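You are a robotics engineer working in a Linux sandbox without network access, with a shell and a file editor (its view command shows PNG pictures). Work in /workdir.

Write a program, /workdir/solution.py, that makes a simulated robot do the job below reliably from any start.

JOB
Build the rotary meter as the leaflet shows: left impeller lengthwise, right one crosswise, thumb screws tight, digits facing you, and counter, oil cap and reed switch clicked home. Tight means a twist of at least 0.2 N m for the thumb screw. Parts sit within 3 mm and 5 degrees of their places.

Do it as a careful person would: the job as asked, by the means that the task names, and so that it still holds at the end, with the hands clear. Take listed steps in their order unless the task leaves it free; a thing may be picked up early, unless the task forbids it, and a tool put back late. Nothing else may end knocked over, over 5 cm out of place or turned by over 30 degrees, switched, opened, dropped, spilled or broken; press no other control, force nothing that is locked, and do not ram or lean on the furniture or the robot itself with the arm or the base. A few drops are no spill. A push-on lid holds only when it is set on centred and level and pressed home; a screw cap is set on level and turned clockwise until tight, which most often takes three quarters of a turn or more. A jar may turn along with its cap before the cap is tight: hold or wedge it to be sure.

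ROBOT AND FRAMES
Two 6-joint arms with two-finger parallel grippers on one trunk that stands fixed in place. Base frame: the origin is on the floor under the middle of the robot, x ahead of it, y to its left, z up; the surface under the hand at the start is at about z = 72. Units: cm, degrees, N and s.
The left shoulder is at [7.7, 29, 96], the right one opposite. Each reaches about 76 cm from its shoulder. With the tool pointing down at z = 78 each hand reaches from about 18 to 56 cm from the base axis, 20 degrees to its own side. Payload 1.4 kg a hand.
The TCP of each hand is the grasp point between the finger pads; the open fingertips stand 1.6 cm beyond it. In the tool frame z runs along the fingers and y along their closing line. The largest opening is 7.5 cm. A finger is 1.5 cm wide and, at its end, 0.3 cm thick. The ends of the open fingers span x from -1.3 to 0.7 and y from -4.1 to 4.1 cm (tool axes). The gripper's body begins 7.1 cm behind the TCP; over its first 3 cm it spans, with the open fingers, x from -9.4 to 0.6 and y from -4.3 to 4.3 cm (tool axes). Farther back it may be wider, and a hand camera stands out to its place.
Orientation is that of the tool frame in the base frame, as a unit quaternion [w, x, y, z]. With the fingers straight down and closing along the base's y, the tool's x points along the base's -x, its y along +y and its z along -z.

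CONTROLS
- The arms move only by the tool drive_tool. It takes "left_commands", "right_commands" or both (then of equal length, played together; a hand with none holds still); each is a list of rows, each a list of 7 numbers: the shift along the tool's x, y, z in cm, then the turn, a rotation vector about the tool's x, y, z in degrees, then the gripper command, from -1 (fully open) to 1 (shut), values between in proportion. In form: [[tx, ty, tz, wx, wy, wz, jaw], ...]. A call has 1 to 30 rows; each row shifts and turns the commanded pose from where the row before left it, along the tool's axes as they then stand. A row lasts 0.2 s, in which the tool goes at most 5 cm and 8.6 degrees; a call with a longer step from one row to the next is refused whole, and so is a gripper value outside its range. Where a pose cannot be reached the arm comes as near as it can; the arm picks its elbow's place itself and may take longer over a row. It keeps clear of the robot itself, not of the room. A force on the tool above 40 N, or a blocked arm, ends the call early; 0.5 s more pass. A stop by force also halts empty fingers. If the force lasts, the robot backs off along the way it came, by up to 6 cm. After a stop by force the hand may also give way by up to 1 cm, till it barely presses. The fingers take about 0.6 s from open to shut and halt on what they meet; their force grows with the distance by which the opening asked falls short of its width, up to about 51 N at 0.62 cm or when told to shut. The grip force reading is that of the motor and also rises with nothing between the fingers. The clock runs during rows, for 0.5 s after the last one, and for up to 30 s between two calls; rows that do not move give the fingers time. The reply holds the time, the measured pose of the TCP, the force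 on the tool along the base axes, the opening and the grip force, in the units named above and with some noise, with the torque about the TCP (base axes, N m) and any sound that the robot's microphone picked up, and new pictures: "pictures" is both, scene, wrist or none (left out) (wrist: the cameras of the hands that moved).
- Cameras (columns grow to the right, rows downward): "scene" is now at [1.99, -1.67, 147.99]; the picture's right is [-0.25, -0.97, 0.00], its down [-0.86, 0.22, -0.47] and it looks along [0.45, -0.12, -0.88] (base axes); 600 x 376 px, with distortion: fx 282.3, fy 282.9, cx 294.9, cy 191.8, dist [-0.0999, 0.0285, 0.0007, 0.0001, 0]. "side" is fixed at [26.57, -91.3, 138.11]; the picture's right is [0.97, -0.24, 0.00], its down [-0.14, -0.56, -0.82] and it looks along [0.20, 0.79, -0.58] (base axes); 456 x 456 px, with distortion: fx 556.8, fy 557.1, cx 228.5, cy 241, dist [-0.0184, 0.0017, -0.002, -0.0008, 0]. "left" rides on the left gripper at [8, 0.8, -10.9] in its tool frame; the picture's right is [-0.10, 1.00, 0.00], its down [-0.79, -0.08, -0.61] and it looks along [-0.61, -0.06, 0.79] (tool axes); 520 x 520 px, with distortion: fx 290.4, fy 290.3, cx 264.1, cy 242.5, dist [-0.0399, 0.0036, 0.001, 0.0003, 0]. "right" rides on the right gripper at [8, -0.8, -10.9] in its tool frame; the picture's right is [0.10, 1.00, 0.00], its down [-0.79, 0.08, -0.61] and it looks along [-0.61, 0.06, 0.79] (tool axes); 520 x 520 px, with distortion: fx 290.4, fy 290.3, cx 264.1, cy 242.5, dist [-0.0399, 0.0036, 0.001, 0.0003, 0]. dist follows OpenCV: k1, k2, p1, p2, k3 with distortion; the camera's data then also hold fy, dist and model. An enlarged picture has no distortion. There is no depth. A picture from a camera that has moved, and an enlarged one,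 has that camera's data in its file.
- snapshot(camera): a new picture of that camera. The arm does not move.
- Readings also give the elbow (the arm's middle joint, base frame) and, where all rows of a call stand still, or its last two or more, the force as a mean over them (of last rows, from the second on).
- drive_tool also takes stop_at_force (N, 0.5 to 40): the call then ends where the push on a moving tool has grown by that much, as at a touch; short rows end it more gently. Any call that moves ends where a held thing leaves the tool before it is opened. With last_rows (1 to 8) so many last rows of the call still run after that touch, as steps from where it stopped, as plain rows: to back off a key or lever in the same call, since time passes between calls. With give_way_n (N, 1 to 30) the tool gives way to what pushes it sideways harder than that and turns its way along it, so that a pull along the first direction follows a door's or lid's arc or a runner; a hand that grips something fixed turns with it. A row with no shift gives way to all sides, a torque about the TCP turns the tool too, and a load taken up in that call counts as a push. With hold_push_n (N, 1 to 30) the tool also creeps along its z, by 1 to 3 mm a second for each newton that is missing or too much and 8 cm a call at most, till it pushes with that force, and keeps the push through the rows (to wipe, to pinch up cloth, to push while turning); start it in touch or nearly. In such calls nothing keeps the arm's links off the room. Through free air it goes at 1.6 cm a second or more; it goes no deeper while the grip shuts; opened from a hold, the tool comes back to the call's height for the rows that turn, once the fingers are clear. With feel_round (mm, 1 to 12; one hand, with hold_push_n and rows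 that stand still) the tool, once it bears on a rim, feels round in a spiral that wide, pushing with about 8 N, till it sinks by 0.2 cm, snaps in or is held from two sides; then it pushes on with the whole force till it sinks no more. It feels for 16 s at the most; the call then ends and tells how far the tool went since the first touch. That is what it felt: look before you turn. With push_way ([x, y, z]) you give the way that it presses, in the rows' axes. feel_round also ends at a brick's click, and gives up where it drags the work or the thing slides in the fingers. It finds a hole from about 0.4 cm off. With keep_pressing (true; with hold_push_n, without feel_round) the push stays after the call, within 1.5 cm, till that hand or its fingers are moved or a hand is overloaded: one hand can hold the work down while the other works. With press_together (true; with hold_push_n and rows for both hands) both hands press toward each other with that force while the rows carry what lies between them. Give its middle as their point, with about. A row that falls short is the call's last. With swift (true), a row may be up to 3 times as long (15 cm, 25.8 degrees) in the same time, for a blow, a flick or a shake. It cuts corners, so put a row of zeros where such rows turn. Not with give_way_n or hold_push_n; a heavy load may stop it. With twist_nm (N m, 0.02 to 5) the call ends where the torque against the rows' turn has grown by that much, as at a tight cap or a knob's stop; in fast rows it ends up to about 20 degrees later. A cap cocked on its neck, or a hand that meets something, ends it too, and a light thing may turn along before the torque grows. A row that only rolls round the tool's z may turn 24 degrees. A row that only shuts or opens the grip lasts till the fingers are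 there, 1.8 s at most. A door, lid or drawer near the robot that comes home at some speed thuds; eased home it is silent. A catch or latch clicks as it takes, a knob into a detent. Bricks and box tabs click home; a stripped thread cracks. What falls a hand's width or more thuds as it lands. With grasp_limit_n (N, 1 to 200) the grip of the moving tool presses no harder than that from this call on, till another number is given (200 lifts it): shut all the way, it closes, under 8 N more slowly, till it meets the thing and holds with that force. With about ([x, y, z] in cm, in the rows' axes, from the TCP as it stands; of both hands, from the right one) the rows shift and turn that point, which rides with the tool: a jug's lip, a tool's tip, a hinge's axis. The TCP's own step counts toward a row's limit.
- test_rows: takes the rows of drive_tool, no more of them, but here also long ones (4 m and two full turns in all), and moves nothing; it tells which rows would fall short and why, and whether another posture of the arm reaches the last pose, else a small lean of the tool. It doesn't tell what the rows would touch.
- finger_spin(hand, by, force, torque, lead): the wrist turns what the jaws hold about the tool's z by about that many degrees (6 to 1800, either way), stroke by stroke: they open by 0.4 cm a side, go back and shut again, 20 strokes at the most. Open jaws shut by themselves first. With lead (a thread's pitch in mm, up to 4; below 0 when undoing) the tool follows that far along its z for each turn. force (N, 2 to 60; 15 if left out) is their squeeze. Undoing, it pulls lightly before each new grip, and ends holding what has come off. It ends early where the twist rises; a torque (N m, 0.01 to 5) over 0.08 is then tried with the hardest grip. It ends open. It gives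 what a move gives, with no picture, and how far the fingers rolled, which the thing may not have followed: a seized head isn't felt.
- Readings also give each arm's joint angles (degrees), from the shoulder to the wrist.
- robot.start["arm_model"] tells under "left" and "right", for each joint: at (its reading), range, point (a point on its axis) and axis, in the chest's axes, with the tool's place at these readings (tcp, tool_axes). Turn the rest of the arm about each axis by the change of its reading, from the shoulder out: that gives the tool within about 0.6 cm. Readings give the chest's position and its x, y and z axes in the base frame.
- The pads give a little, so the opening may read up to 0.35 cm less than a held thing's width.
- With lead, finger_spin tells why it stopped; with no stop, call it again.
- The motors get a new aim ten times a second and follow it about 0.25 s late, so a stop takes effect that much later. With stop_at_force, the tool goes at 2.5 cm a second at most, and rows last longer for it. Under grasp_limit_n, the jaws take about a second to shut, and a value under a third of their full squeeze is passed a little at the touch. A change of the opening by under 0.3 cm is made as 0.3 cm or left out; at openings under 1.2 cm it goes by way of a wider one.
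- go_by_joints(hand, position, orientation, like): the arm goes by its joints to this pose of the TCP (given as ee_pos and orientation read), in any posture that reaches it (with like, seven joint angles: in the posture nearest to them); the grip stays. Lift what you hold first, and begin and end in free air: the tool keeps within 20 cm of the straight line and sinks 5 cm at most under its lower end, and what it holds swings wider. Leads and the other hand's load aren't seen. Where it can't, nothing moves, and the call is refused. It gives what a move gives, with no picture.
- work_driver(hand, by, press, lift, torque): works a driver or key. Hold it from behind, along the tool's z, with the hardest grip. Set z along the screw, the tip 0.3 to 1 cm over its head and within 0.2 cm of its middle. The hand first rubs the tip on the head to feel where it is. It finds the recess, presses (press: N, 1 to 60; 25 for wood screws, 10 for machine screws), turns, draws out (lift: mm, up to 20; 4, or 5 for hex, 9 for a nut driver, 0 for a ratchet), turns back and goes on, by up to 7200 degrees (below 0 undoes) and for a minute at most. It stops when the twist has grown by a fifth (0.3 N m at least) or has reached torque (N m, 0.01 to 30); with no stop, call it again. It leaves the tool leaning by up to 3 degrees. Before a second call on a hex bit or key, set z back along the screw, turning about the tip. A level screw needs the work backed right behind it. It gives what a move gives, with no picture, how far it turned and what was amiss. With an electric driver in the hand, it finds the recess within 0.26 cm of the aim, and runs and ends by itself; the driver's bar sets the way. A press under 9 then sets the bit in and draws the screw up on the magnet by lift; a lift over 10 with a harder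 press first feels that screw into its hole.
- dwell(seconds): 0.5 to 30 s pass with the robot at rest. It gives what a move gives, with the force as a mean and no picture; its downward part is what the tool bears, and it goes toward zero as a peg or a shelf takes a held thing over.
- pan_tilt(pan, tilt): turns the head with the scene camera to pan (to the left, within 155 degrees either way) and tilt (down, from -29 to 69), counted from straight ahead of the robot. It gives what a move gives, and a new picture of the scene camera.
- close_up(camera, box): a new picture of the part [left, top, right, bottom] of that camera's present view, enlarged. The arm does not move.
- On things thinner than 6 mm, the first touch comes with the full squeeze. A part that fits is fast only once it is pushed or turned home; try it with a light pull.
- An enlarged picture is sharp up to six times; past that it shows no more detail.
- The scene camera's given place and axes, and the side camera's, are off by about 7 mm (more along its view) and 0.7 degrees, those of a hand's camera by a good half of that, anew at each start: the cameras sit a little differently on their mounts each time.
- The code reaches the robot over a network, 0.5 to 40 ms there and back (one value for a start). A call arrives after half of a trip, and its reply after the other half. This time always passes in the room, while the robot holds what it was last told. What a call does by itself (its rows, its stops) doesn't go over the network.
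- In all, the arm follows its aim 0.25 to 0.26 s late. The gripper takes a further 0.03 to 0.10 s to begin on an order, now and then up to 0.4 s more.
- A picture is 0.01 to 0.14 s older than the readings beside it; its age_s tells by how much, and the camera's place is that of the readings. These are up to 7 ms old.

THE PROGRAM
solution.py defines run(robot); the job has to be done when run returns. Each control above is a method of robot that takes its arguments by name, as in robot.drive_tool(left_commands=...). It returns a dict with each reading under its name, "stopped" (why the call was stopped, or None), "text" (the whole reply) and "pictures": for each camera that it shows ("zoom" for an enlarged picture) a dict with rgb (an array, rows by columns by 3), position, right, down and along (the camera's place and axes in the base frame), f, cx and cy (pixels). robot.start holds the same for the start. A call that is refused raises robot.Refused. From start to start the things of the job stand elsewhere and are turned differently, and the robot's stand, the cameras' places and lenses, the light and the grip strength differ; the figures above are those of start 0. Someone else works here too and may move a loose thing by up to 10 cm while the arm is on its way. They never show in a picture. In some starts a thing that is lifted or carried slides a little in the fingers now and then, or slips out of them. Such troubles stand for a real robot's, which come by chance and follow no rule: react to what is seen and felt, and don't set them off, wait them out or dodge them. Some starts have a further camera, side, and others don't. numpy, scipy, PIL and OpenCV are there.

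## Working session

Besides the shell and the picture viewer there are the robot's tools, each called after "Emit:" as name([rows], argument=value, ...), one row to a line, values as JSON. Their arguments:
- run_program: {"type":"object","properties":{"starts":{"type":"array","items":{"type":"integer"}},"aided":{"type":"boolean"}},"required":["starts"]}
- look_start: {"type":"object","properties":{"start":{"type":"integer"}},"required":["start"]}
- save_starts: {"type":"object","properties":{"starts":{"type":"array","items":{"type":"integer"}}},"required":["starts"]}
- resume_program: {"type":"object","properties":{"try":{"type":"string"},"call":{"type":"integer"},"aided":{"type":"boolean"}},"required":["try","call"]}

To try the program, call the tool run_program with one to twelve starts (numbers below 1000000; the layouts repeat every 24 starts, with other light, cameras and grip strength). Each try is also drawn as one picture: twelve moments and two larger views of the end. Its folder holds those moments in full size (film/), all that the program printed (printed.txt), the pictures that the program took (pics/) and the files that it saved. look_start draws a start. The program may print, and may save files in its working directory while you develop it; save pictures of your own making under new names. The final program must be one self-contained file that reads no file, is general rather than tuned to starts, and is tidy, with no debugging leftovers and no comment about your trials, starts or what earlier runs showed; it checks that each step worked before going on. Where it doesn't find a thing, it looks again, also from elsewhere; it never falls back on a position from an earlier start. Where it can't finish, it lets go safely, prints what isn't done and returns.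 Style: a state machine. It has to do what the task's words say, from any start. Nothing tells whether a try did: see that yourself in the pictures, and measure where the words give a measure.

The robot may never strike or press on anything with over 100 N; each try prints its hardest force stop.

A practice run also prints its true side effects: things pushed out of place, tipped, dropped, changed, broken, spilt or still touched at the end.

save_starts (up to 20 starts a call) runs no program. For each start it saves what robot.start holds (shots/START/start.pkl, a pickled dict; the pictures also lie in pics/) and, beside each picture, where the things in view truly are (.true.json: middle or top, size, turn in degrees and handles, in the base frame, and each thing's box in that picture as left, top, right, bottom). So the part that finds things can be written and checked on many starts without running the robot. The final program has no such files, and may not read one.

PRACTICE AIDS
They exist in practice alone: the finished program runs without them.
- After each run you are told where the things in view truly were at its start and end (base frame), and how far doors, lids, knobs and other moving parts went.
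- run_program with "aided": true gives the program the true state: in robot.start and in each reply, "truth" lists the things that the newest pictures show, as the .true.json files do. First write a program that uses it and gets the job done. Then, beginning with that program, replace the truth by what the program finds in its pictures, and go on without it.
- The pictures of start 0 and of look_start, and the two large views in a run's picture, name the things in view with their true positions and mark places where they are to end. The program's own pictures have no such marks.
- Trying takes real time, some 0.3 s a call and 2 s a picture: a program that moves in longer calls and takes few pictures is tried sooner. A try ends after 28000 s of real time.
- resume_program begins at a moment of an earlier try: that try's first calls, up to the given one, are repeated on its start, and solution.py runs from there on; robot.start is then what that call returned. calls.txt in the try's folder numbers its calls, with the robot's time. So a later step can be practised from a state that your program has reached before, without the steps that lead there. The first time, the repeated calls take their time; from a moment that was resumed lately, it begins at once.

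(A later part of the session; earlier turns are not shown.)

```bash
cd /workdir && ls && wc -l src/*.py
```

```text
bias.py
build.py
cal.pkl
cal1.py
ckl.py
det.py
dev.py
devlog.py
ed.py
exp
fing.py
fnd.py
g9.py
geo.py
gfit.py
kin0.py
lag.py
lay
lib.py
mont.py
mv.py
p2.py
p3.py
pics
plan.py
plot.py
pr.py
pr2.py
pr3.py
pr4.py
probeD.pkl
probeT.pkl
psum.py
py
q.py
rep
replay.py
runs
sb.sh
sh.py
shots
sk.py
sk2.py
sk3.py
sk4.py
sk5.py
solution.py
src
start0
sv.py
sv2.py
tg.py
top.py
tr.py
    94 src/a_geom.py
    72 src/b_kin.py
   133 src/c_shape.py
   317 src/d_parts.py
   372 src/e_picture.py
   156 src/f_belief.py
   271 src/g_arm.py
   306 src/h_plan.py
   252 src/i_scene.py
   337 src/j_transfer.py
   183 src/k_job.py
  2493 total
```

```bash
cd /workdir && cat src/a_geom.py src/b_kin.py src/c_shape.py src/d_parts.py
```

```text
import collections
import contextlib
import enum
import functools
import itertools
import re
from dataclasses import dataclass

import cv2
import numpy as np
from scipy.linalg import block_diag
from scipy.ndimage import maximum_filter1d
from scipy.spatial import ConvexHull, KDTree
from scipy.spatial.transform import Rotation

DEG = np.pi / 180
UP = np.array([0.0, 0.0, 1.0])


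# ---------------------------------------------------------------------------
# Poses: 4 x 4 matrices, lengths in cm, angles in radians
# ---------------------------------------------------------------------------

def pose(position=(0, 0, 0), rotation=None):
    result = np.eye(4)
    result[:3, 3] = position
    if rotation is not None:
        result[:3, :3] = rotation
    return result


def shift(x=0.0, y=0.0, z=0.0):
    return pose((x, y, z))


def turn(axis, angle):
    """Turn about the x, y or z axis; an array of angles gives an array of poses."""
    angle = np.asarray(angle, float)
    i, j = {"x": (1, 2), "y": (2, 0), "z": (0, 1)}[axis]
    result = np.tile(np.eye(4), angle.shape + (1, 1))
    result[..., i, i] = result[..., j, j] = np.cos(angle)
    result[..., j, i] = np.sin(angle)
    result[..., i, j] = -np.sin(angle)
    return result


def inverse(frame):
    return np.linalg.inv(frame)


def apply(frame, points):
    """Points given in a frame (or in each of several frames), in the outer frame."""
    points = np.asarray(points, float)
    if points.ndim == 1:
        return frame[..., :3, :3] @ points + frame[..., :3, 3]
    return points @ np.swapaxes(frame[..., :3, :3], -1, -2) + frame[..., None, :3, 3]


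def nudge(step):
    """The pose made of a shift step[:3] and a rotation vector step[3:]."""
    return pose(step[:3], cv2.Rodrigues(np.array(step[3:], float))[0])


def step_of(frame):
    """The reverse of nudge."""
    return np.r_[frame[:3, 3], Rotation.from_matrix(frame[:3, :3]).as_rotvec()]


def gap_between(start, end):
    """Shift and rotation vector from one pose to another, along the outer axes."""
    spin = Rotation.from_matrix(end[:3, :3] @ start[:3, :3].T).as_rotvec()
    return np.r_[end[:3, 3] - start[:3, 3], spin]


def length(vectors):
    return np.linalg.norm(vectors, axis=-1)


def unit(vectors):
    return vectors / np.maximum(length(vectors), 1e-12)[..., None]


def wrap(angle, period=2 * np.pi):
    return (angle + period / 2) % period - period / 2


def yaw_of(frame):
    return np.arctan2(frame[1, 0], frame[0, 0])


def tilt_of(frame):
    return np.arccos(np.clip(frame[2, 2], -1, 1))


# ---------------------------------------------------------------------------
# Kinematics of one arm
# ---------------------------------------------------------------------------

class Linkage:
    """Joints: swing, shoulder, elbow, wrist pitch, wrist yaw, roll; alike for both arms."""

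    SHOULDER, UPPER, FORE, FORE_SIDE, WRIST, HAND, CRANK = 2.0, 26.4, 24.5, 6.0, 7.39, 16.64, 4.4
    TOOL = pose((HAND, 0, -CRANK), [[0, 0, 1], [0, 1, 0], [-1, 0, 0]])
    LOW = np.array([-140, -80, 24, -84, -82, -113]) * DEG
    HIGH = np.array([140, 110, 165, 84, 82, 113]) * DEG
    BEYOND = np.array([5, 5, 6, 3.5, 5, 4.5]) * DEG     # so far the aims may lie outside that working range

    def __init__(self, start, side):
        chest = pose(start["chest position"], np.array(start["chest axes"]).T)
        points = apply(chest, start["arm_model"][side]["point"])
        self.base = np.r_[points[0, :2], points[1, 2]]
        self.mirror = 1 if side == "right" else -1

    def from_reading(self, angles):
        swing, shoulder, _, elbow, pitch, yaw, roll = angles
        return np.array([self.mirror * swing, shoulder, elbow, pitch,
                         self.mirror * (90 - yaw), self.mirror * roll]) * DEG

    def frames(self, q):
        """The frame after each joint, and that of the tool."""
        q = np.moveaxis(np.asarray(q), -1, 0)
        links = (pose(self.base) @ turn("z", q[0]),
                 shift(self.SHOULDER) @ turn("y", q[1]),
                 shift(z=self.UPPER) @ turn("y", q[2] - np.pi / 2),
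                 shift(self.FORE, 0, self.FORE_SIDE) @ turn("y", q[3]),
                 shift(self.WRIST) @ turn("z", q[4]),
                 turn("x", q[5]),
                 self.TOOL)
        return list(itertools.accumulate(links, np.matmul))

    def tool(self, q):
        return self.frames(q)[-1]

    def jacobian(self, q, point=(0, 0, 0)):
        """Shift of a point of the tool and turn of the tool per radian of each joint."""
        frames = self.frames(q)
        axes = np.array([frame[:3, k] for frame, k in zip(frames, (2, 1, 1, 1, 2, 0))])
        levers = apply(frames[-1], point) - np.array([frame[:3, 3] for frame in frames[:6]])
        return np.vstack([np.cross(axes, levers).T, axes.T])

    def joints(self, tool):
        """Joint angles for one or many tool poses; what is too far is met in height only."""
        hand = tool @ inverse(self.TOOL)
        wrist = hand[..., :3, 3] - self.base
        swing = np.arctan2(wrist[..., 1], wrist[..., 0])
        local = turn("z", -swing) @ hand
        yaw = np.arcsin(np.clip(local[..., 1, 0], -1, 1))
        dip = np.arctan2(-local[..., 2, 0], local[..., 0, 0])
        roll = np.arctan2(-local[..., 1, 2], local[..., 1, 1])
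        out = np.hypot(wrist[..., 0], wrist[..., 1]) - self.SHOULDER - self.WRIST * np.cos(dip)
        up = wrist[..., 2] + self.WRIST * np.sin(dip)
        fore = np.hypot(self.FORE, self.FORE_SIDE)
        least_bend = self.LOW[2] - 1e-4 - np.arctan2(self.FORE_SIDE, self.FORE)
        longest = self.UPPER ** 2 + fore ** 2 + 2 * self.UPPER * fore * np.cos(least_bend)
        out = np.minimum(out, np.sqrt(np.maximum(longest - up ** 2, 0)))
        bend = np.arccos(np.clip((out ** 2 + up ** 2 - self.UPPER ** 2 - fore ** 2)
                                 / (2 * self.UPPER * fore), -1, 1))
        shoulder = np.arctan2(out, up) - np.arctan2(fore * np.sin(bend), self.UPPER + fore * np.cos(bend))
        elbow = bend + np.arctan2(self.FORE_SIDE, self.FORE)
        return np.stack([swing, shoulder, elbow, dip + np.pi / 2 - shoulder - elbow, yaw, roll], -1)

    def margin(self, q):
        """How far the joints are from the nearest end of their working range."""
        return np.minimum(q - self.LOW, self.HIGH - q).min(-1)


# ---------------------------------------------------------------------------
# Shapes: edges to match in pictures, convex solids that hide things, skin points to keep clear of
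# ---------------------------------------------------------------------------

def arc(radius, x=0.0, y=0.0, start=0.0, end=360.0, count=36):
    angles = np.linspace(start, end, count, endpoint=abs(end - start) < 360) * DEG
    return np.c_[x + radius * np.cos(angles), y + radius * np.sin(angles)]


def oblong(size_x, size_y, radius=0.01, x=0.0, y=0.0):
    """A rectangle with rounded corners, anticlockwise."""
    corners = ((1, 1), (-1, 1), (-1, -1), (1, -1))
    return np.vstack([arc(radius, x + i * (size_x / 2 - radius), y + j * (size_y / 2 - radius),
                          90 * k, 90 * k + 90, 6) for k, (i, j) in enumerate(corners)])


def at_height(outline, z):
    return np.c_[outline, np.full(len(outline), float(z))]


def along(line, spacing, closed=True):
    """Evenly spaced points of a polyline, and its direction at each."""
    line = np.vstack([line, line[:1]]) if closed else np.asarray(line, float)
    legs = np.diff(line, axis=0)
    run = np.r_[0, np.cumsum(length(legs))]
    count = max(16 if closed else 1, round(run[-1] / spacing))
    marks = (np.arange(count) + 0.5) * run[-1] / count
    leg = np.searchsorted(run, marks) - 1
    return line[leg] + unit(legs[leg]) * (marks - run[leg])[:, None], unit(legs[leg])


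class Shape:
    def __init__(self, spacing=0.2):
        self.spacing = spacing
        self.edges = np.zeros((0, 4, 3))    # point, direction, normals of the two faces that meet there
        self.sharp = np.zeros(0, bool)      # the other edges show only where they are the outline
        self.solids = []                    # the bounding planes of each convex piece
        self.corners = np.zeros((0, 3))
        self.skin = np.zeros((0, 3))
        self.core = np.zeros((0, 3))        # points well inside
        self.middle, self.radius = np.zeros(3), 0.0

    def _add_edges(self, points, directions, first, second, sharp=True):
        rows = np.stack(np.broadcast_arrays(points, directions, first, second), 1)
        self.edges = np.vstack([self.edges, rows])
        self.sharp = np.r_[self.sharp, np.full(len(rows), sharp)]

    def solid(self, corners):
        hull = ConvexHull(corners)
        self.solids.append(np.unique(hull.equations.round(4), axis=0))
        corners = hull.points[hull.vertices]
        self.corners = np.vstack([self.corners, corners])
        self.core = np.vstack([self.core, 0.7 * corners + 0.3 * corners.mean(0)])
        self.middle = (self.corners.min(0) + self.corners.max(0)) / 2
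        self.radius = length(self.corners - self.middle).max()
        return self

    def block(self, outline, bottom, top, frame=np.eye(4)):
        """A convex prism that takes up room but has no edges to match."""
        rim = along(outline, 2 * self.spacing)[0]
        levels = np.linspace(bottom, top, 2 + int((top - bottom) / (4 * self.spacing)))
        middle = rim.mean(0)
        rings = 1 + int(length(rim - middle).min() / (4 * self.spacing))
        lid = [at_height(middle + (rim[::2] - middle) * k / rings, top) for k in range(1, rings)]
        self.skin = np.vstack([self.skin, apply(frame, np.vstack([at_height(rim, z) for z in levels] + lid))])
        return self.solid(apply(frame, np.vstack([at_height(outline[::2], z) for z in (bottom, top)])))

    def wall(self, outline, bottom, top, frame=np.eye(4), rims=(True, True)):
        """The edges of a prism: its lower and upper rim and the lines along its side."""
        def outward(directions):
            return np.cross(directions, UP) @ frame[:3, :3].T

        for z, facing, wanted in zip((bottom, top), (-1, 1), rims):
            if wanted:
                points, directions = along(at_height(outline, z), self.spacing)
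                self._add_edges(apply(frame, points), directions @ frame[:3, :3].T,
                                outward(directions), facing * frame[:3, 2])
        sides = outward(unit(at_height(np.roll(outline, -1, 0) - outline, 0)))
        heights = along([[bottom], [top]], self.spacing, closed=False)[0][:, 0]
        for z in heights:
            self._add_edges(apply(frame, at_height(outline, z)), frame[:3, 2],
                            sides, np.roll(sides, 1, 0), sharp=False)
        return self

    def prism(self, outline, bottom, top, frame=np.eye(4), rims=(True, True)):
        return self.block(outline, bottom, top, frame).wall(outline, bottom, top, frame, rims)

    def mark(self, outline, z, frame=np.eye(4), facing=1):
        """A closed line on a flat face: the rim of a hole, or a change of colour."""
        points, directions = along(apply(frame, at_height(outline, z)), self.spacing)
        self._add_edges(points, directions, facing * frame[:3, 2], facing * frame[:3, 2])
        return self

    def loft(self, sections):
        """A solid through a row of cross-sections, of which only the outline is matched."""
        for k, (near, far) in enumerate(zip(sections, sections[1:])):
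            self.solid(np.vstack([near, far]))
            faces = unit(np.cross(np.roll(near, -1, 0) - near, far - near))
            faces *= np.sign(((near - near.mean(0)) * faces).sum(1))[:, None]
            for i, face in enumerate(faces):
                self._add_edges(*along([near[i], far[i]], self.spacing, False), face, faces[i - 1], False)
                if k == 0:
                    end = unit(near.mean(0) - far.mean(0)) * [0, 0, 1]
                    self._add_edges(*along([near[i - 1], near[i]], self.spacing / 2, False), faces[i - 1], end, False)
        return self

    def facing_edges(self, eye):
        """Points and directions of the edges that are turned towards an eye."""
        first, second = np.einsum("nkj,nj->kn", self.edges[:, 2:], unit(eye - self.edges[:, 0])) > 0
        shown = np.where(self.sharp, first | second, first != second)
        return self.edges[shown, 0], self.edges[shown, 1]

    def hides(self, eye, points, grown):
        """Which points lie in or behind this shape, grown by a margin, as seen from an eye."""
        hidden = np.zeros(len(points), bool)
        for planes in self.solids:
            outside = planes[:, :3] @ eye + planes[:, 3] - grown
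            slope = (points - eye) @ planes[:, :3].T
            cut = -outside / np.where(abs(slope) < 1e-9, 1e-9, slope)
            enters = np.where(slope <= -1e-9, cut, 0).max(1, initial=0)
            leaves = np.where(slope > -1e-9, cut, 1).min(1, initial=1)
            hidden |= enters < leaves
        return hidden

    def contains(self, points):
        return np.any([(points @ planes[:, :3].T + planes[:, 3]).max(1) < -0.06 for planes in self.solids], 0)

    def visible_edges(self, eye):
        points, directions = self.facing_edges(eye)
        shown = ~self.hides(eye, points, -0.03)
        return points[shown], directions[shown]


# ---------------------------------------------------------------------------
# The meter and the hand. A part's frame lies in the middle of its foot: x right, y back, z up.
# ---------------------------------------------------------------------------

TABLE = 72.0
DECK_EDGE = DECK_FRONT, DECK_TOP = 15.7, 85.2       # of the slab on which the robot's arms stand
FRONT, BOARD = turn("x", np.pi / 2), shift(z=0.4) @ turn("x", 67 * DEG)
BODY_TOP, PLATE_TOP, COVER_TOP, RACK_TOP = 5.9, 7.3, 11.3, 1.6
CASE = oblong(12.8, 5.9, 0.45)
SHAFTS = ((-1.6, 0.0), (1.6, 0.0))
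DOWEL_HOLES = ((-4.6, 1.8), (4.6, 1.8))
SCREW_HOLES = ((-5.3, -0.4), (5.3, -0.4))
BOSS, NIPPLE, REED_HOLE = (-1.6, 0.0), (2.5, 1.3), (0.0, 0.6)
RACKED_IMPELLERS, RACKED_SCREWS = ((-25.5, 9, 0.8), (-16.5, 9, 0.8)), ((-25.5, 1.5, 0.4), (-16.5, 1.5, 0.4))
RACKED_DOWELS, RACKED_REED = ((-26.5, -5, 0.4), (-21, -5, 0.4)), ((-15.5, -5, 0.4),)
TEETH = 32
LOWER_RIM, UPPER_RIM, NO_RIM = (True, False), (False, True), (False, False)


class Rest:
    """A way of lying: the axis is tilted about a point of it, so far along it and so high up."""

    def __init__(self, tilt=0.0, along=0.0, height=0.0, slack=(0.5, 0.5)):
        self.tilted = turn("x", tilt * DEG) @ shift(z=-along)
        self.frame, self.slack = shift(z=height) @ self.tilted, slack
        self.lying = tilt % 180 != 0

    def covariance(self, across, degrees):
        change = adjoint(inverse(self.tilted))
        return change @ doubt((across, across, 0.05), (*self.slack, degrees)) @ change.T


STANDING, IN_HOLE = Rest(), Rest(slack=(2.5, 2.5))


@dataclass
class Grip:
    """Where the fingers may close: on the origin of a frame and along its y, at some turns about the part's axis."""

    width: float
    frame: np.ndarray
    yaws: tuple = ()        # any, if none are given
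    cost: float = 0.0
    pitches: tuple = ()     # the least and the most, where the part's skin does not tell them


def grips(width, *heights, yaws=(), cost=0.0):
    return tuple(Grip(width, shift(z=height), yaws, cost + 0.25 * rank) for rank, height in enumerate(heights))


@dataclass
class Lever:
    """A push from the side, near one end, swings a long part about a pivot."""

    end: tuple
    pivot: tuple
    half_width: float


@dataclass(eq=False)
class Kind:
    name: str
    shape: Shape
    grips: tuple = ()
    folds: int = 0          # how often it looks alike in one turn about its axis; 0 for a round part
    spins: tuple = (0,)     # turns about its axis to try when matching it, for details that repeat
    rests: tuple = (STANDING,)
    holes: tuple = ()       # the places that the rack has for it
    tints: tuple = ()       # pairs of a colour and the points of its skin that have it
    levers: tuple = ()
    weight: float = 0.2     # newtons


def drilled(shape, z, *patterns):
    for radius, places in patterns:
        for place in places:
            shape.mark(arc(radius, *place), z)
    return shape


def body_shape():
    shape = Shape(0.25).prism(CASE, 0.1, BODY_TOP).prism(oblong(16.7, 10.93), 0, 0.1, rims=UPPER_RIM)
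    meet = np.arccos(1.6 / 2.41) / DEG
    chamber = arc(2.41, 1.6, 0, meet - 180, 180 - meet, 60)[:-1]
    shape.mark(np.vstack([chamber, -chamber]), BODY_TOP)
    drilled(shape, BODY_TOP, (0.31, SCREW_HOLES), (0.39, DOWEL_HOLES))
    drilled(shape, 0.15, (0.58, itertools.product((-7.78, 7.78), (-4.8, 4.8))))
    for x in (-4.18, 4.18):
        shape.mark(oblong(2.9, 2.3, x=x, y=3.24), 2.95, FRONT)
    port = arc(2.0, 0, 3.13)
    return shape.prism(port, -5.17, 5.17, FRONT, rims=NO_RIM).mark(arc(1.49, 0, 3.13), 5.17, FRONT)


def impeller_shape():
    roll = np.exp(1j * np.linspace(0, np.pi / 2, 20, endpoint=False))
    lobe, waist = 5 * roll - roll ** 5, 1j * (3 * roll + roll ** -3)[::2]
    cycloid = np.r_[lobe, waist, -lobe, -waist] * 0.386 * np.exp(-1j * np.pi / 4)
    outline = np.c_[cycloid.real, cycloid.imag]
    shape = Shape(0.12).wall(outline - 0.025 * unit(outline), 0.8, 4.87).block(oblong(2.4, 1.5), 0.8, 4.87)
    shape.block(arc(1.1, -1.2), 0.8, 4.87).block(arc(1.1, 1.2), 0.8, 4.87)
    return shape.prism(arc(0.395), 4.87, 9.32).mark(arc(0.25), 9.47).prism(arc(0.395), 0, 0.8, rims=NO_RIM)


def dowel_shape():
    return Shape(0.1).prism(arc(0.4), 0.15, 3.45).block(arc(0.25), 0, 3.6).mark(arc(0.25), 3.6)


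def ring_shape(chamfer, height, *radii):
    shape = Shape(0.1).block(arc(1.1 - chamfer), 0, chamfer).prism(arc(1.1), chamfer, height)
    return drilled(shape, height, *((radius, [(0, 0)]) for radius in radii))


def gear_shape():
    angles = (np.arange(TEETH)[:, None] + [-0.38, -0.14, 0.14, 0.38]).ravel() * 2 * np.pi / TEETH
    teeth = np.tile([1.476, 1.663, 1.663, 1.476], TEETH)[:, None] * np.c_[np.cos(angles), np.sin(angles)]
    return Shape(0.08).block(arc(1.55), 0, 0.8).mark(teeth, 0.8).prism(arc(0.8), 0.8, 1.4).mark(arc(0.455), 1.4)


def plate_shape():
    return drilled(Shape().prism(CASE, 0, 1.4), 1.4, (1.14, SHAFTS), (0.36, SCREW_HOLES), (0.43, DOWEL_HOLES))


def cover_shape():
    shape = Shape().prism(CASE, 0.02, 4).prism(arc(0.86, *BOSS), 4, 4.81).prism(arc(0.545, *NIPPLE), 4, 4.79)
    return drilled(shape, 4, (0.37, SCREW_HOLES))


def screw_shape():
    shape = Shape(0.04).wall(arc(0.3), 0.2, 0.2, rims=LOWER_RIM)
    shape.spacing = 0.1
    shape.block(arc(0.15), 0, 0.2).prism(arc(0.3), 0.2, 6.36, rims=NO_RIM).prism(arc(0.61), 6.36, 7.03, rims=LOWER_RIM)
    return shape.prism(arc(1.26), 7.03, 8.1, rims=LOWER_RIM).block(arc(1.1), 8.1, 8.3).mark(arc(1.102), 8.31)


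def counter_shape():
    shape = Shape(0.15).prism(oblong(4.6, 4.0, 0.29), 0, 3.6).mark(arc(0.433, *REED_HOLE), 3.6)
    return shape.mark(oblong(4.02, 2.02, y=2.08), 2.02, FRONT).mark(oblong(3.69, 1.15, y=2.3), 2.02, FRONT)


def cap_shape():
    shape = Shape(0.1).block(arc(0.9), 0, 1.65).wall(arc(0.9), 0, 0.25, rims=LOWER_RIM)
    return shape.wall(arc(0.94), 0.35, 1.5, rims=NO_RIM).wall(arc(0.9), 1.6, 1.65, rims=UPPER_RIM).mark(arc(0.78), 1.77)


def reed_shape():
    shape = Shape(0.1).prism(arc(0.742), 1.3, 3.28).mark(arc(0.644), 3.38).prism(arc(0.4), 3.38, 3.88)
    return shape.mark(arc(0.3), 3.98).prism(arc(0.405), 0.09, 1.3, rims=LOWER_RIM).block(arc(0.3), 0, 0.09)


def rack_shape():
    shape = Shape(0.3).prism(oblong(16, 18.9, 0.45, -21, 2.25), 0, RACK_TOP)
    holes = ((0.44, RACKED_IMPELLERS), (0.36, RACKED_SCREWS), (0.47, RACKED_DOWELS + RACKED_REED))
    return drilled(shape, RACK_TOP, *((radius, np.array(places)[:, :2]) for radius, places in holes))


def leaflet_shape():
    sheet = oblong(41.4, 40, x=-11.8, y=20)
    corners = apply(BOARD, at_height(sheet, 0))
    return Shape(0.5).block(sheet, -0.4, 0, BOARD).solid(np.vstack([corners, corners * (1, 1, 0)]))


def figure_shape():
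    """The dark view from above in the lower right corner of the leaflet, by which the leaflet is found."""
    shape = Shape(0.3).block(oblong(10.4, 7.2, y=4.85), -0.4, 0, BOARD).mark(oblong(10.4, 7.2, y=4.85), 0, BOARD)
    return shape.mark(oblong(8.1, 3.9, 0.3, y=4.85), 0, BOARD).mark(oblong(17.6, 0.02), 0, BOARD)


def neighbours_shape():
    """The tray to the left of the mat, and the other station with its glass tube to the right."""
    shape = Shape(0.5).block(oblong(18.4, 43, 0.5, -45.3, 2.6), 0, 3).block(oblong(11, 18, 0.5, 41, 2), 0, 1.6)
    return shape.block(oblong(30, 25, 1, 52, -1.5), 0, 5).block(arc(1.5, 38.2, 8.5), 0, 14)


def rings(radius, *heights, at=(0, 0)):
    return np.vstack([at_height(arc(radius, *at, count=12), z) for z in heights])


# A colour: weights for the logarithms of red, green and blue, and the least that their sum comes to.
RED, GREEN, BLUE = ((1, -1, 0), 0.16), ((-0.5, 1, -0.5), 0.08), ((-1, 0, 1), 0.14)
YELLOW, DARK, NOT_BLACK = ((0.5, 0.5, -1), 0.06), ((-0.33, -0.33, -0.33), 0.15), ((0.33, 0.33, 0.33), -0.6)
NOT_YELLOW = ((-0.5, -0.5, 1), -0.16)
ACROSS, LENGTHWISE, LEVEL = (0, 180), (90, 270), (2, 0.5)
BY_AN_END = tuple(Lever((5.0 * side, 0, 0.9), (-3.3 * side, 0, 0.9), 2.95) for side in (-1, 1))
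BY_A_LOBE = tuple(Grip(4.07, shift(x, 0, 2.83) @ turn("x", -np.pi / 2) @ turn("z", facing), ACROSS, 2)
                  for x in (-1.7, 1.7) for facing in (0, np.pi))

BODY = Kind("meter body", body_shape(), folds=1, tints=((YELLOW, at_height(oblong(11, 4.6), BODY_TOP)),))
RACK = Kind("rack", rack_shape(), folds=1)
LEAFLET = Kind("leaflet", leaflet_shape(), folds=1)
FIGURE = Kind("figure", figure_shape(), folds=1, tints=((DARK, apply(BOARD, at_height(oblong(9, 5, 0.3, y=4.85), 0))),))
SPOT = Kind("spot for the closed fingers", Shape(0.1).block(arc(0.05), 0, 0.1), folds=1,
            grips=tuple(Grip(0, turn("x", lean * DEG), pitches=(-60, 60)) for lean in range(-60, 61, 10)))
NEIGHBOURS = Kind("neighbours", neighbours_shape())
IMPELLER = Kind("impeller", impeller_shape(), grips(0.78, 7.0, 7.6, 8.2) + grips(4.6, 3.6, 2.0, yaws=LENGTHWISE)
                + BY_A_LOBE, folds=2, rests=(STANDING, *(Rest(tilt, 0.8, 1.1 * np.sin(tilt * DEG), (5, 3)) for tilt in (90, 73, 57))),
                holes=RACKED_IMPELLERS, weight=1.1, levers=(Lever((0, 0, 7.6), (0, 0, 2.4), 0.4),),
                tints=((DARK, np.vstack([rings(1.1, 2, 4, at=(x, 0)) for x in (-1.2, 1.2)])),))
DOWEL = Kind("dowel pin", dowel_shape(), grips(0.8, 2.4, 2.7), rests=(STANDING, Rest(90, 1.8, 0.4, LEVEL)),
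             holes=RACKED_DOWELS)
PLATE = Kind("head plate", plate_shape(), grips(5.9, 0.8, 1.0, 1.15, yaws=ACROSS), folds=1, weight=2.8, levers=BY_AN_END,
             tints=((DARK, np.vstack([rings(0.2, 1.4, at=hole) for hole in DOWEL_HOLES])),
                    (NOT_YELLOW, at_height(oblong(7, 4.6), 1.4))))
BEARING = Kind("ball bearing", ring_shape(0.09, 1.1, 0.896, 0.603, 0.528), grips(2.2, 1.1, 1.2, 0.95),
               tints=((RED, rings(0.75, 1.1)),))
GEAR = Kind("timing gear", gear_shape(), grips(3.1, 0.85, 1.0, 1.1),
            spins=tuple(np.arange(-1, 2) * 2 * np.pi / TEETH / 3))
MAGNET = Kind("magnet coupling", ring_shape(0.02, 1.2, 0.95, 0.622, 0.452), grips(2.2, 0.95, 1.1, 1.25),
              tints=((RED, np.vstack([rings(1.05, 1.2), rings(1.1, 0.3, 0.6, 0.9)])),))
COVER = Kind("gear cover", cover_shape(), grips(5.9, 2.0, 3.0, yaws=ACROSS), folds=1, weight=5.0, levers=BY_AN_END,
             tints=((YELLOW, at_height(oblong(8, 5), 4)),))
SCREW = Kind("thumb screw", screw_shape(), grips(2.4, 7.65) + grips(0.57, 4.8, cost=3),
             rests=(STANDING, *(Rest(tilt, 7.65, 1.25, (4, 0.5)) for tilt in (82, 96, 102))),
             holes=RACKED_SCREWS,
             tints=((DARK, np.vstack([rings(1.25, 7.4, 7.9), rings(0.6, 8.3)])), (NOT_BLACK, rings(0.28, 2, 3.5, 5))))
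COUNTER = Kind("counter", counter_shape(), grips(4.0, 2.0, 2.8, yaws=ACROSS) + grips(4.6, 2.0, 2.8, yaws=LENGTHWISE), folds=1,
               tints=((DARK, rings(0.2, 3.6, at=REED_HOLE)),), weight=0.7)
CAP = Kind("oil cap", cap_shape(), grips(1.8, 1.0, 1.3),
           rests=(STANDING, Rest(90, 0.9, 0.9, LEVEL)), tints=((BLUE, rings(0.9, 0.6, 1.2)),))
REED = Kind("reed switch", reed_shape(), grips(1.46, 2.4, 2.8), rests=(STANDING, Rest(90, 2.3, 0.75, LEVEL)),
            holes=RACKED_REED, tints=((GREEN, rings(0.74, 1.8, 2.3, 2.8)),))


@dataclass(eq=False)
class Place:
    """Where a part is to go, in the frame of the meter's body."""

    name: str
    kind: Kind
    frame: np.ndarray
    gates: tuple = ()       # where it threads in or on: how high above its place, and at which level of the part
    drop: float = 0.0       # it is let go so far above its place, where the fingers can't follow it
    leeway: float = 0.25    # and may be let go so much higher still
    push: float = 3.0       # newtons
    clicks: bool = False
    thread: float = 0.0     # so far it is screwed down to here, from where an earlier step has set it
    play: bool = False      # nothing holds it exactly in its place
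    host: "Place" = None    # the place of the piece that takes it, if that is not the body

    @property
    def entry(self):
        return self.gates[0][0] if self.gates else 0.0

    @property
    def clear(self):
        """So far above its place the part's foot is level with the first gate."""
        return sum(self.gates[0]) if self.gates else 0.0


def both(kind, spots, z, prefix="", **how):
    return [Place(f"{prefix}{side} {kind.name}", kind, shift(*spot, z), **how)
            for side, spot in zip(("left", "right"), spots)]


COVER_PLACE = Place("gear cover", COVER, shift(z=PLATE_TOP), ((3.1, 0), (1.0, 0)), push=6, play=True)
COUNTER_PLACE = Place("counter", COUNTER, shift(*BOSS, COVER_TOP), ((0.8, 0),), clicks=True, play=True,
                      host=COVER_PLACE)
LEAFLET_STEPS = (
    Place("left impeller", IMPELLER, shift(*SHAFTS[0], 0.9), ((4.2, 0.8), (0.8, 0))),
    Place("right impeller", IMPELLER, shift(*SHAFTS[1], 0.9) @ turn("z", np.pi / 2), ((4.2, 0.8), (0.8, 0))),
    *both(DOWEL, DOWEL_HOLES, 4.7, gates=((1.2, 0),), push=8),
    Place("head plate", PLATE, shift(z=BODY_TOP), ((4.5, 0), (2.4, 0)), push=6),
    *both(BEARING, SHAFTS, 6.6, gates=((3.8, 0),), drop=0.35, leeway=0.3),
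    *both(GEAR, SHAFTS, 7.7, gates=((2.7, 0),), push=6),
    Place("magnet coupling", MAGNET, shift(*SHAFTS[0], 9.1), ((1.3, 0),), push=6),
    COVER_PLACE,
    *both(SCREW, SCREW_HOLES, 5.6, gates=((5.7, 0),), drop=0.4, leeway=2.0, push=2, host=COVER_PLACE),
    *both(SCREW, SCREW_HOLES, 5.0, "tight ", thread=0.6, host=COVER_PLACE),
    COUNTER_PLACE,
    Place("oil cap", CAP, shift(*NIPPLE, COVER_TOP), ((0.9, 0),), clicks=True, host=COVER_PLACE),
    Place("reed switch", REED, shift(*BOSS) @ shift(*REED_HOLE, 13.7), ((1.2, 0),), clicks=True, host=COUNTER_PLACE),
)

WIDEST, UNLIMITED_GRIP = 7.5, 200
PINCH = np.array([0.0, 0.0, 1.0])       # the point between the pads, in the tool's frame, that takes a part
FINGER = np.array([                     # cross-sections of a finger: z, back edge, inner face, outer face
    (1.6, -0.51, 0.0, 0.285), (-1.06, -2.82, 0.06, 0.77), (-2.8, -4.42, 0.2, 1.47),
    (-4.3, -6.5, 0.2, 2.1), (-5.0, -9.4, 0.2, 2.3), (-7.1, -9.4, 0.2, 2.3)])
FINGER_FRONT = 0.645


@functools.cache
def fingers_shape(width):
    shape = Shape(0.12)
    for side in (-1, 1):
        sections = [np.array([(x, side * (width / 2 + y), z) for x, y in
                              ((FINGER_FRONT, inner), (FINGER_FRONT, outer), (back, outer), (back, inner))])
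                    for z, back, inner, outer in FINGER]
        shape.loft(sections[:3]).solid(np.vstack(sections[2:]))
    return shape


class Hand:
    """The room that a hand takes up, in the tool's frame. Its camera sits a little to one side."""

    def __init__(self, width, mirror=0):
        self.width = width
        self.camera = shift(8.75, -0.87 * mirror, -11.85) @ turn("y", -37.6 * DEG)
        fingers = [(x, side * (width / 2 + outer), z) for z, back, _, outer in FINGER
                   for x in (FINGER_FRONT, back) for side in (-1, 1)]
        self.tips = np.array(fingers[:4])
        self.corners = np.vstack([fingers[4:], *itertools.product((-9.4, 0.6), (-4.3, 4.3), (-7.0,)),
                                  apply(self.camera, list(itertools.product((-1.25, 1.25), repeat=3)))])

    def distances(self, points):
        """About how far points lie from the fingers, and from the rest of the hand."""
        x, y, z = np.moveaxis(points, -1, 0)
        depth, back, _, outer = FINGER[::-1].T
        aside = abs(y) - self.width / 2
        fingers = np.maximum.reduce([x - FINGER_FRONT, 0.75 * (np.interp(z, depth, back) - x), z - depth[-1],
                                     depth[0] - z, -aside, aside - np.interp(z, depth, outer)])
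        rails = np.maximum.reduce([abs(x + 4.4) - 5.0, abs(y) - 4.3, abs(z + 8.0) - 1.2])
        motor = np.maximum(np.hypot(x + 4.4, y) - 2.9, z + 8.0)
        bracket = np.maximum.reduce([abs(x - 3) - 5, abs(y) - 1.2, abs(z + 11.85) - 0.6])
        camera = abs(apply(inverse(self.camera), points)).max(-1) - 1.25
        return fingers, np.minimum.reduce([rails, motor, bracket, camera])
```

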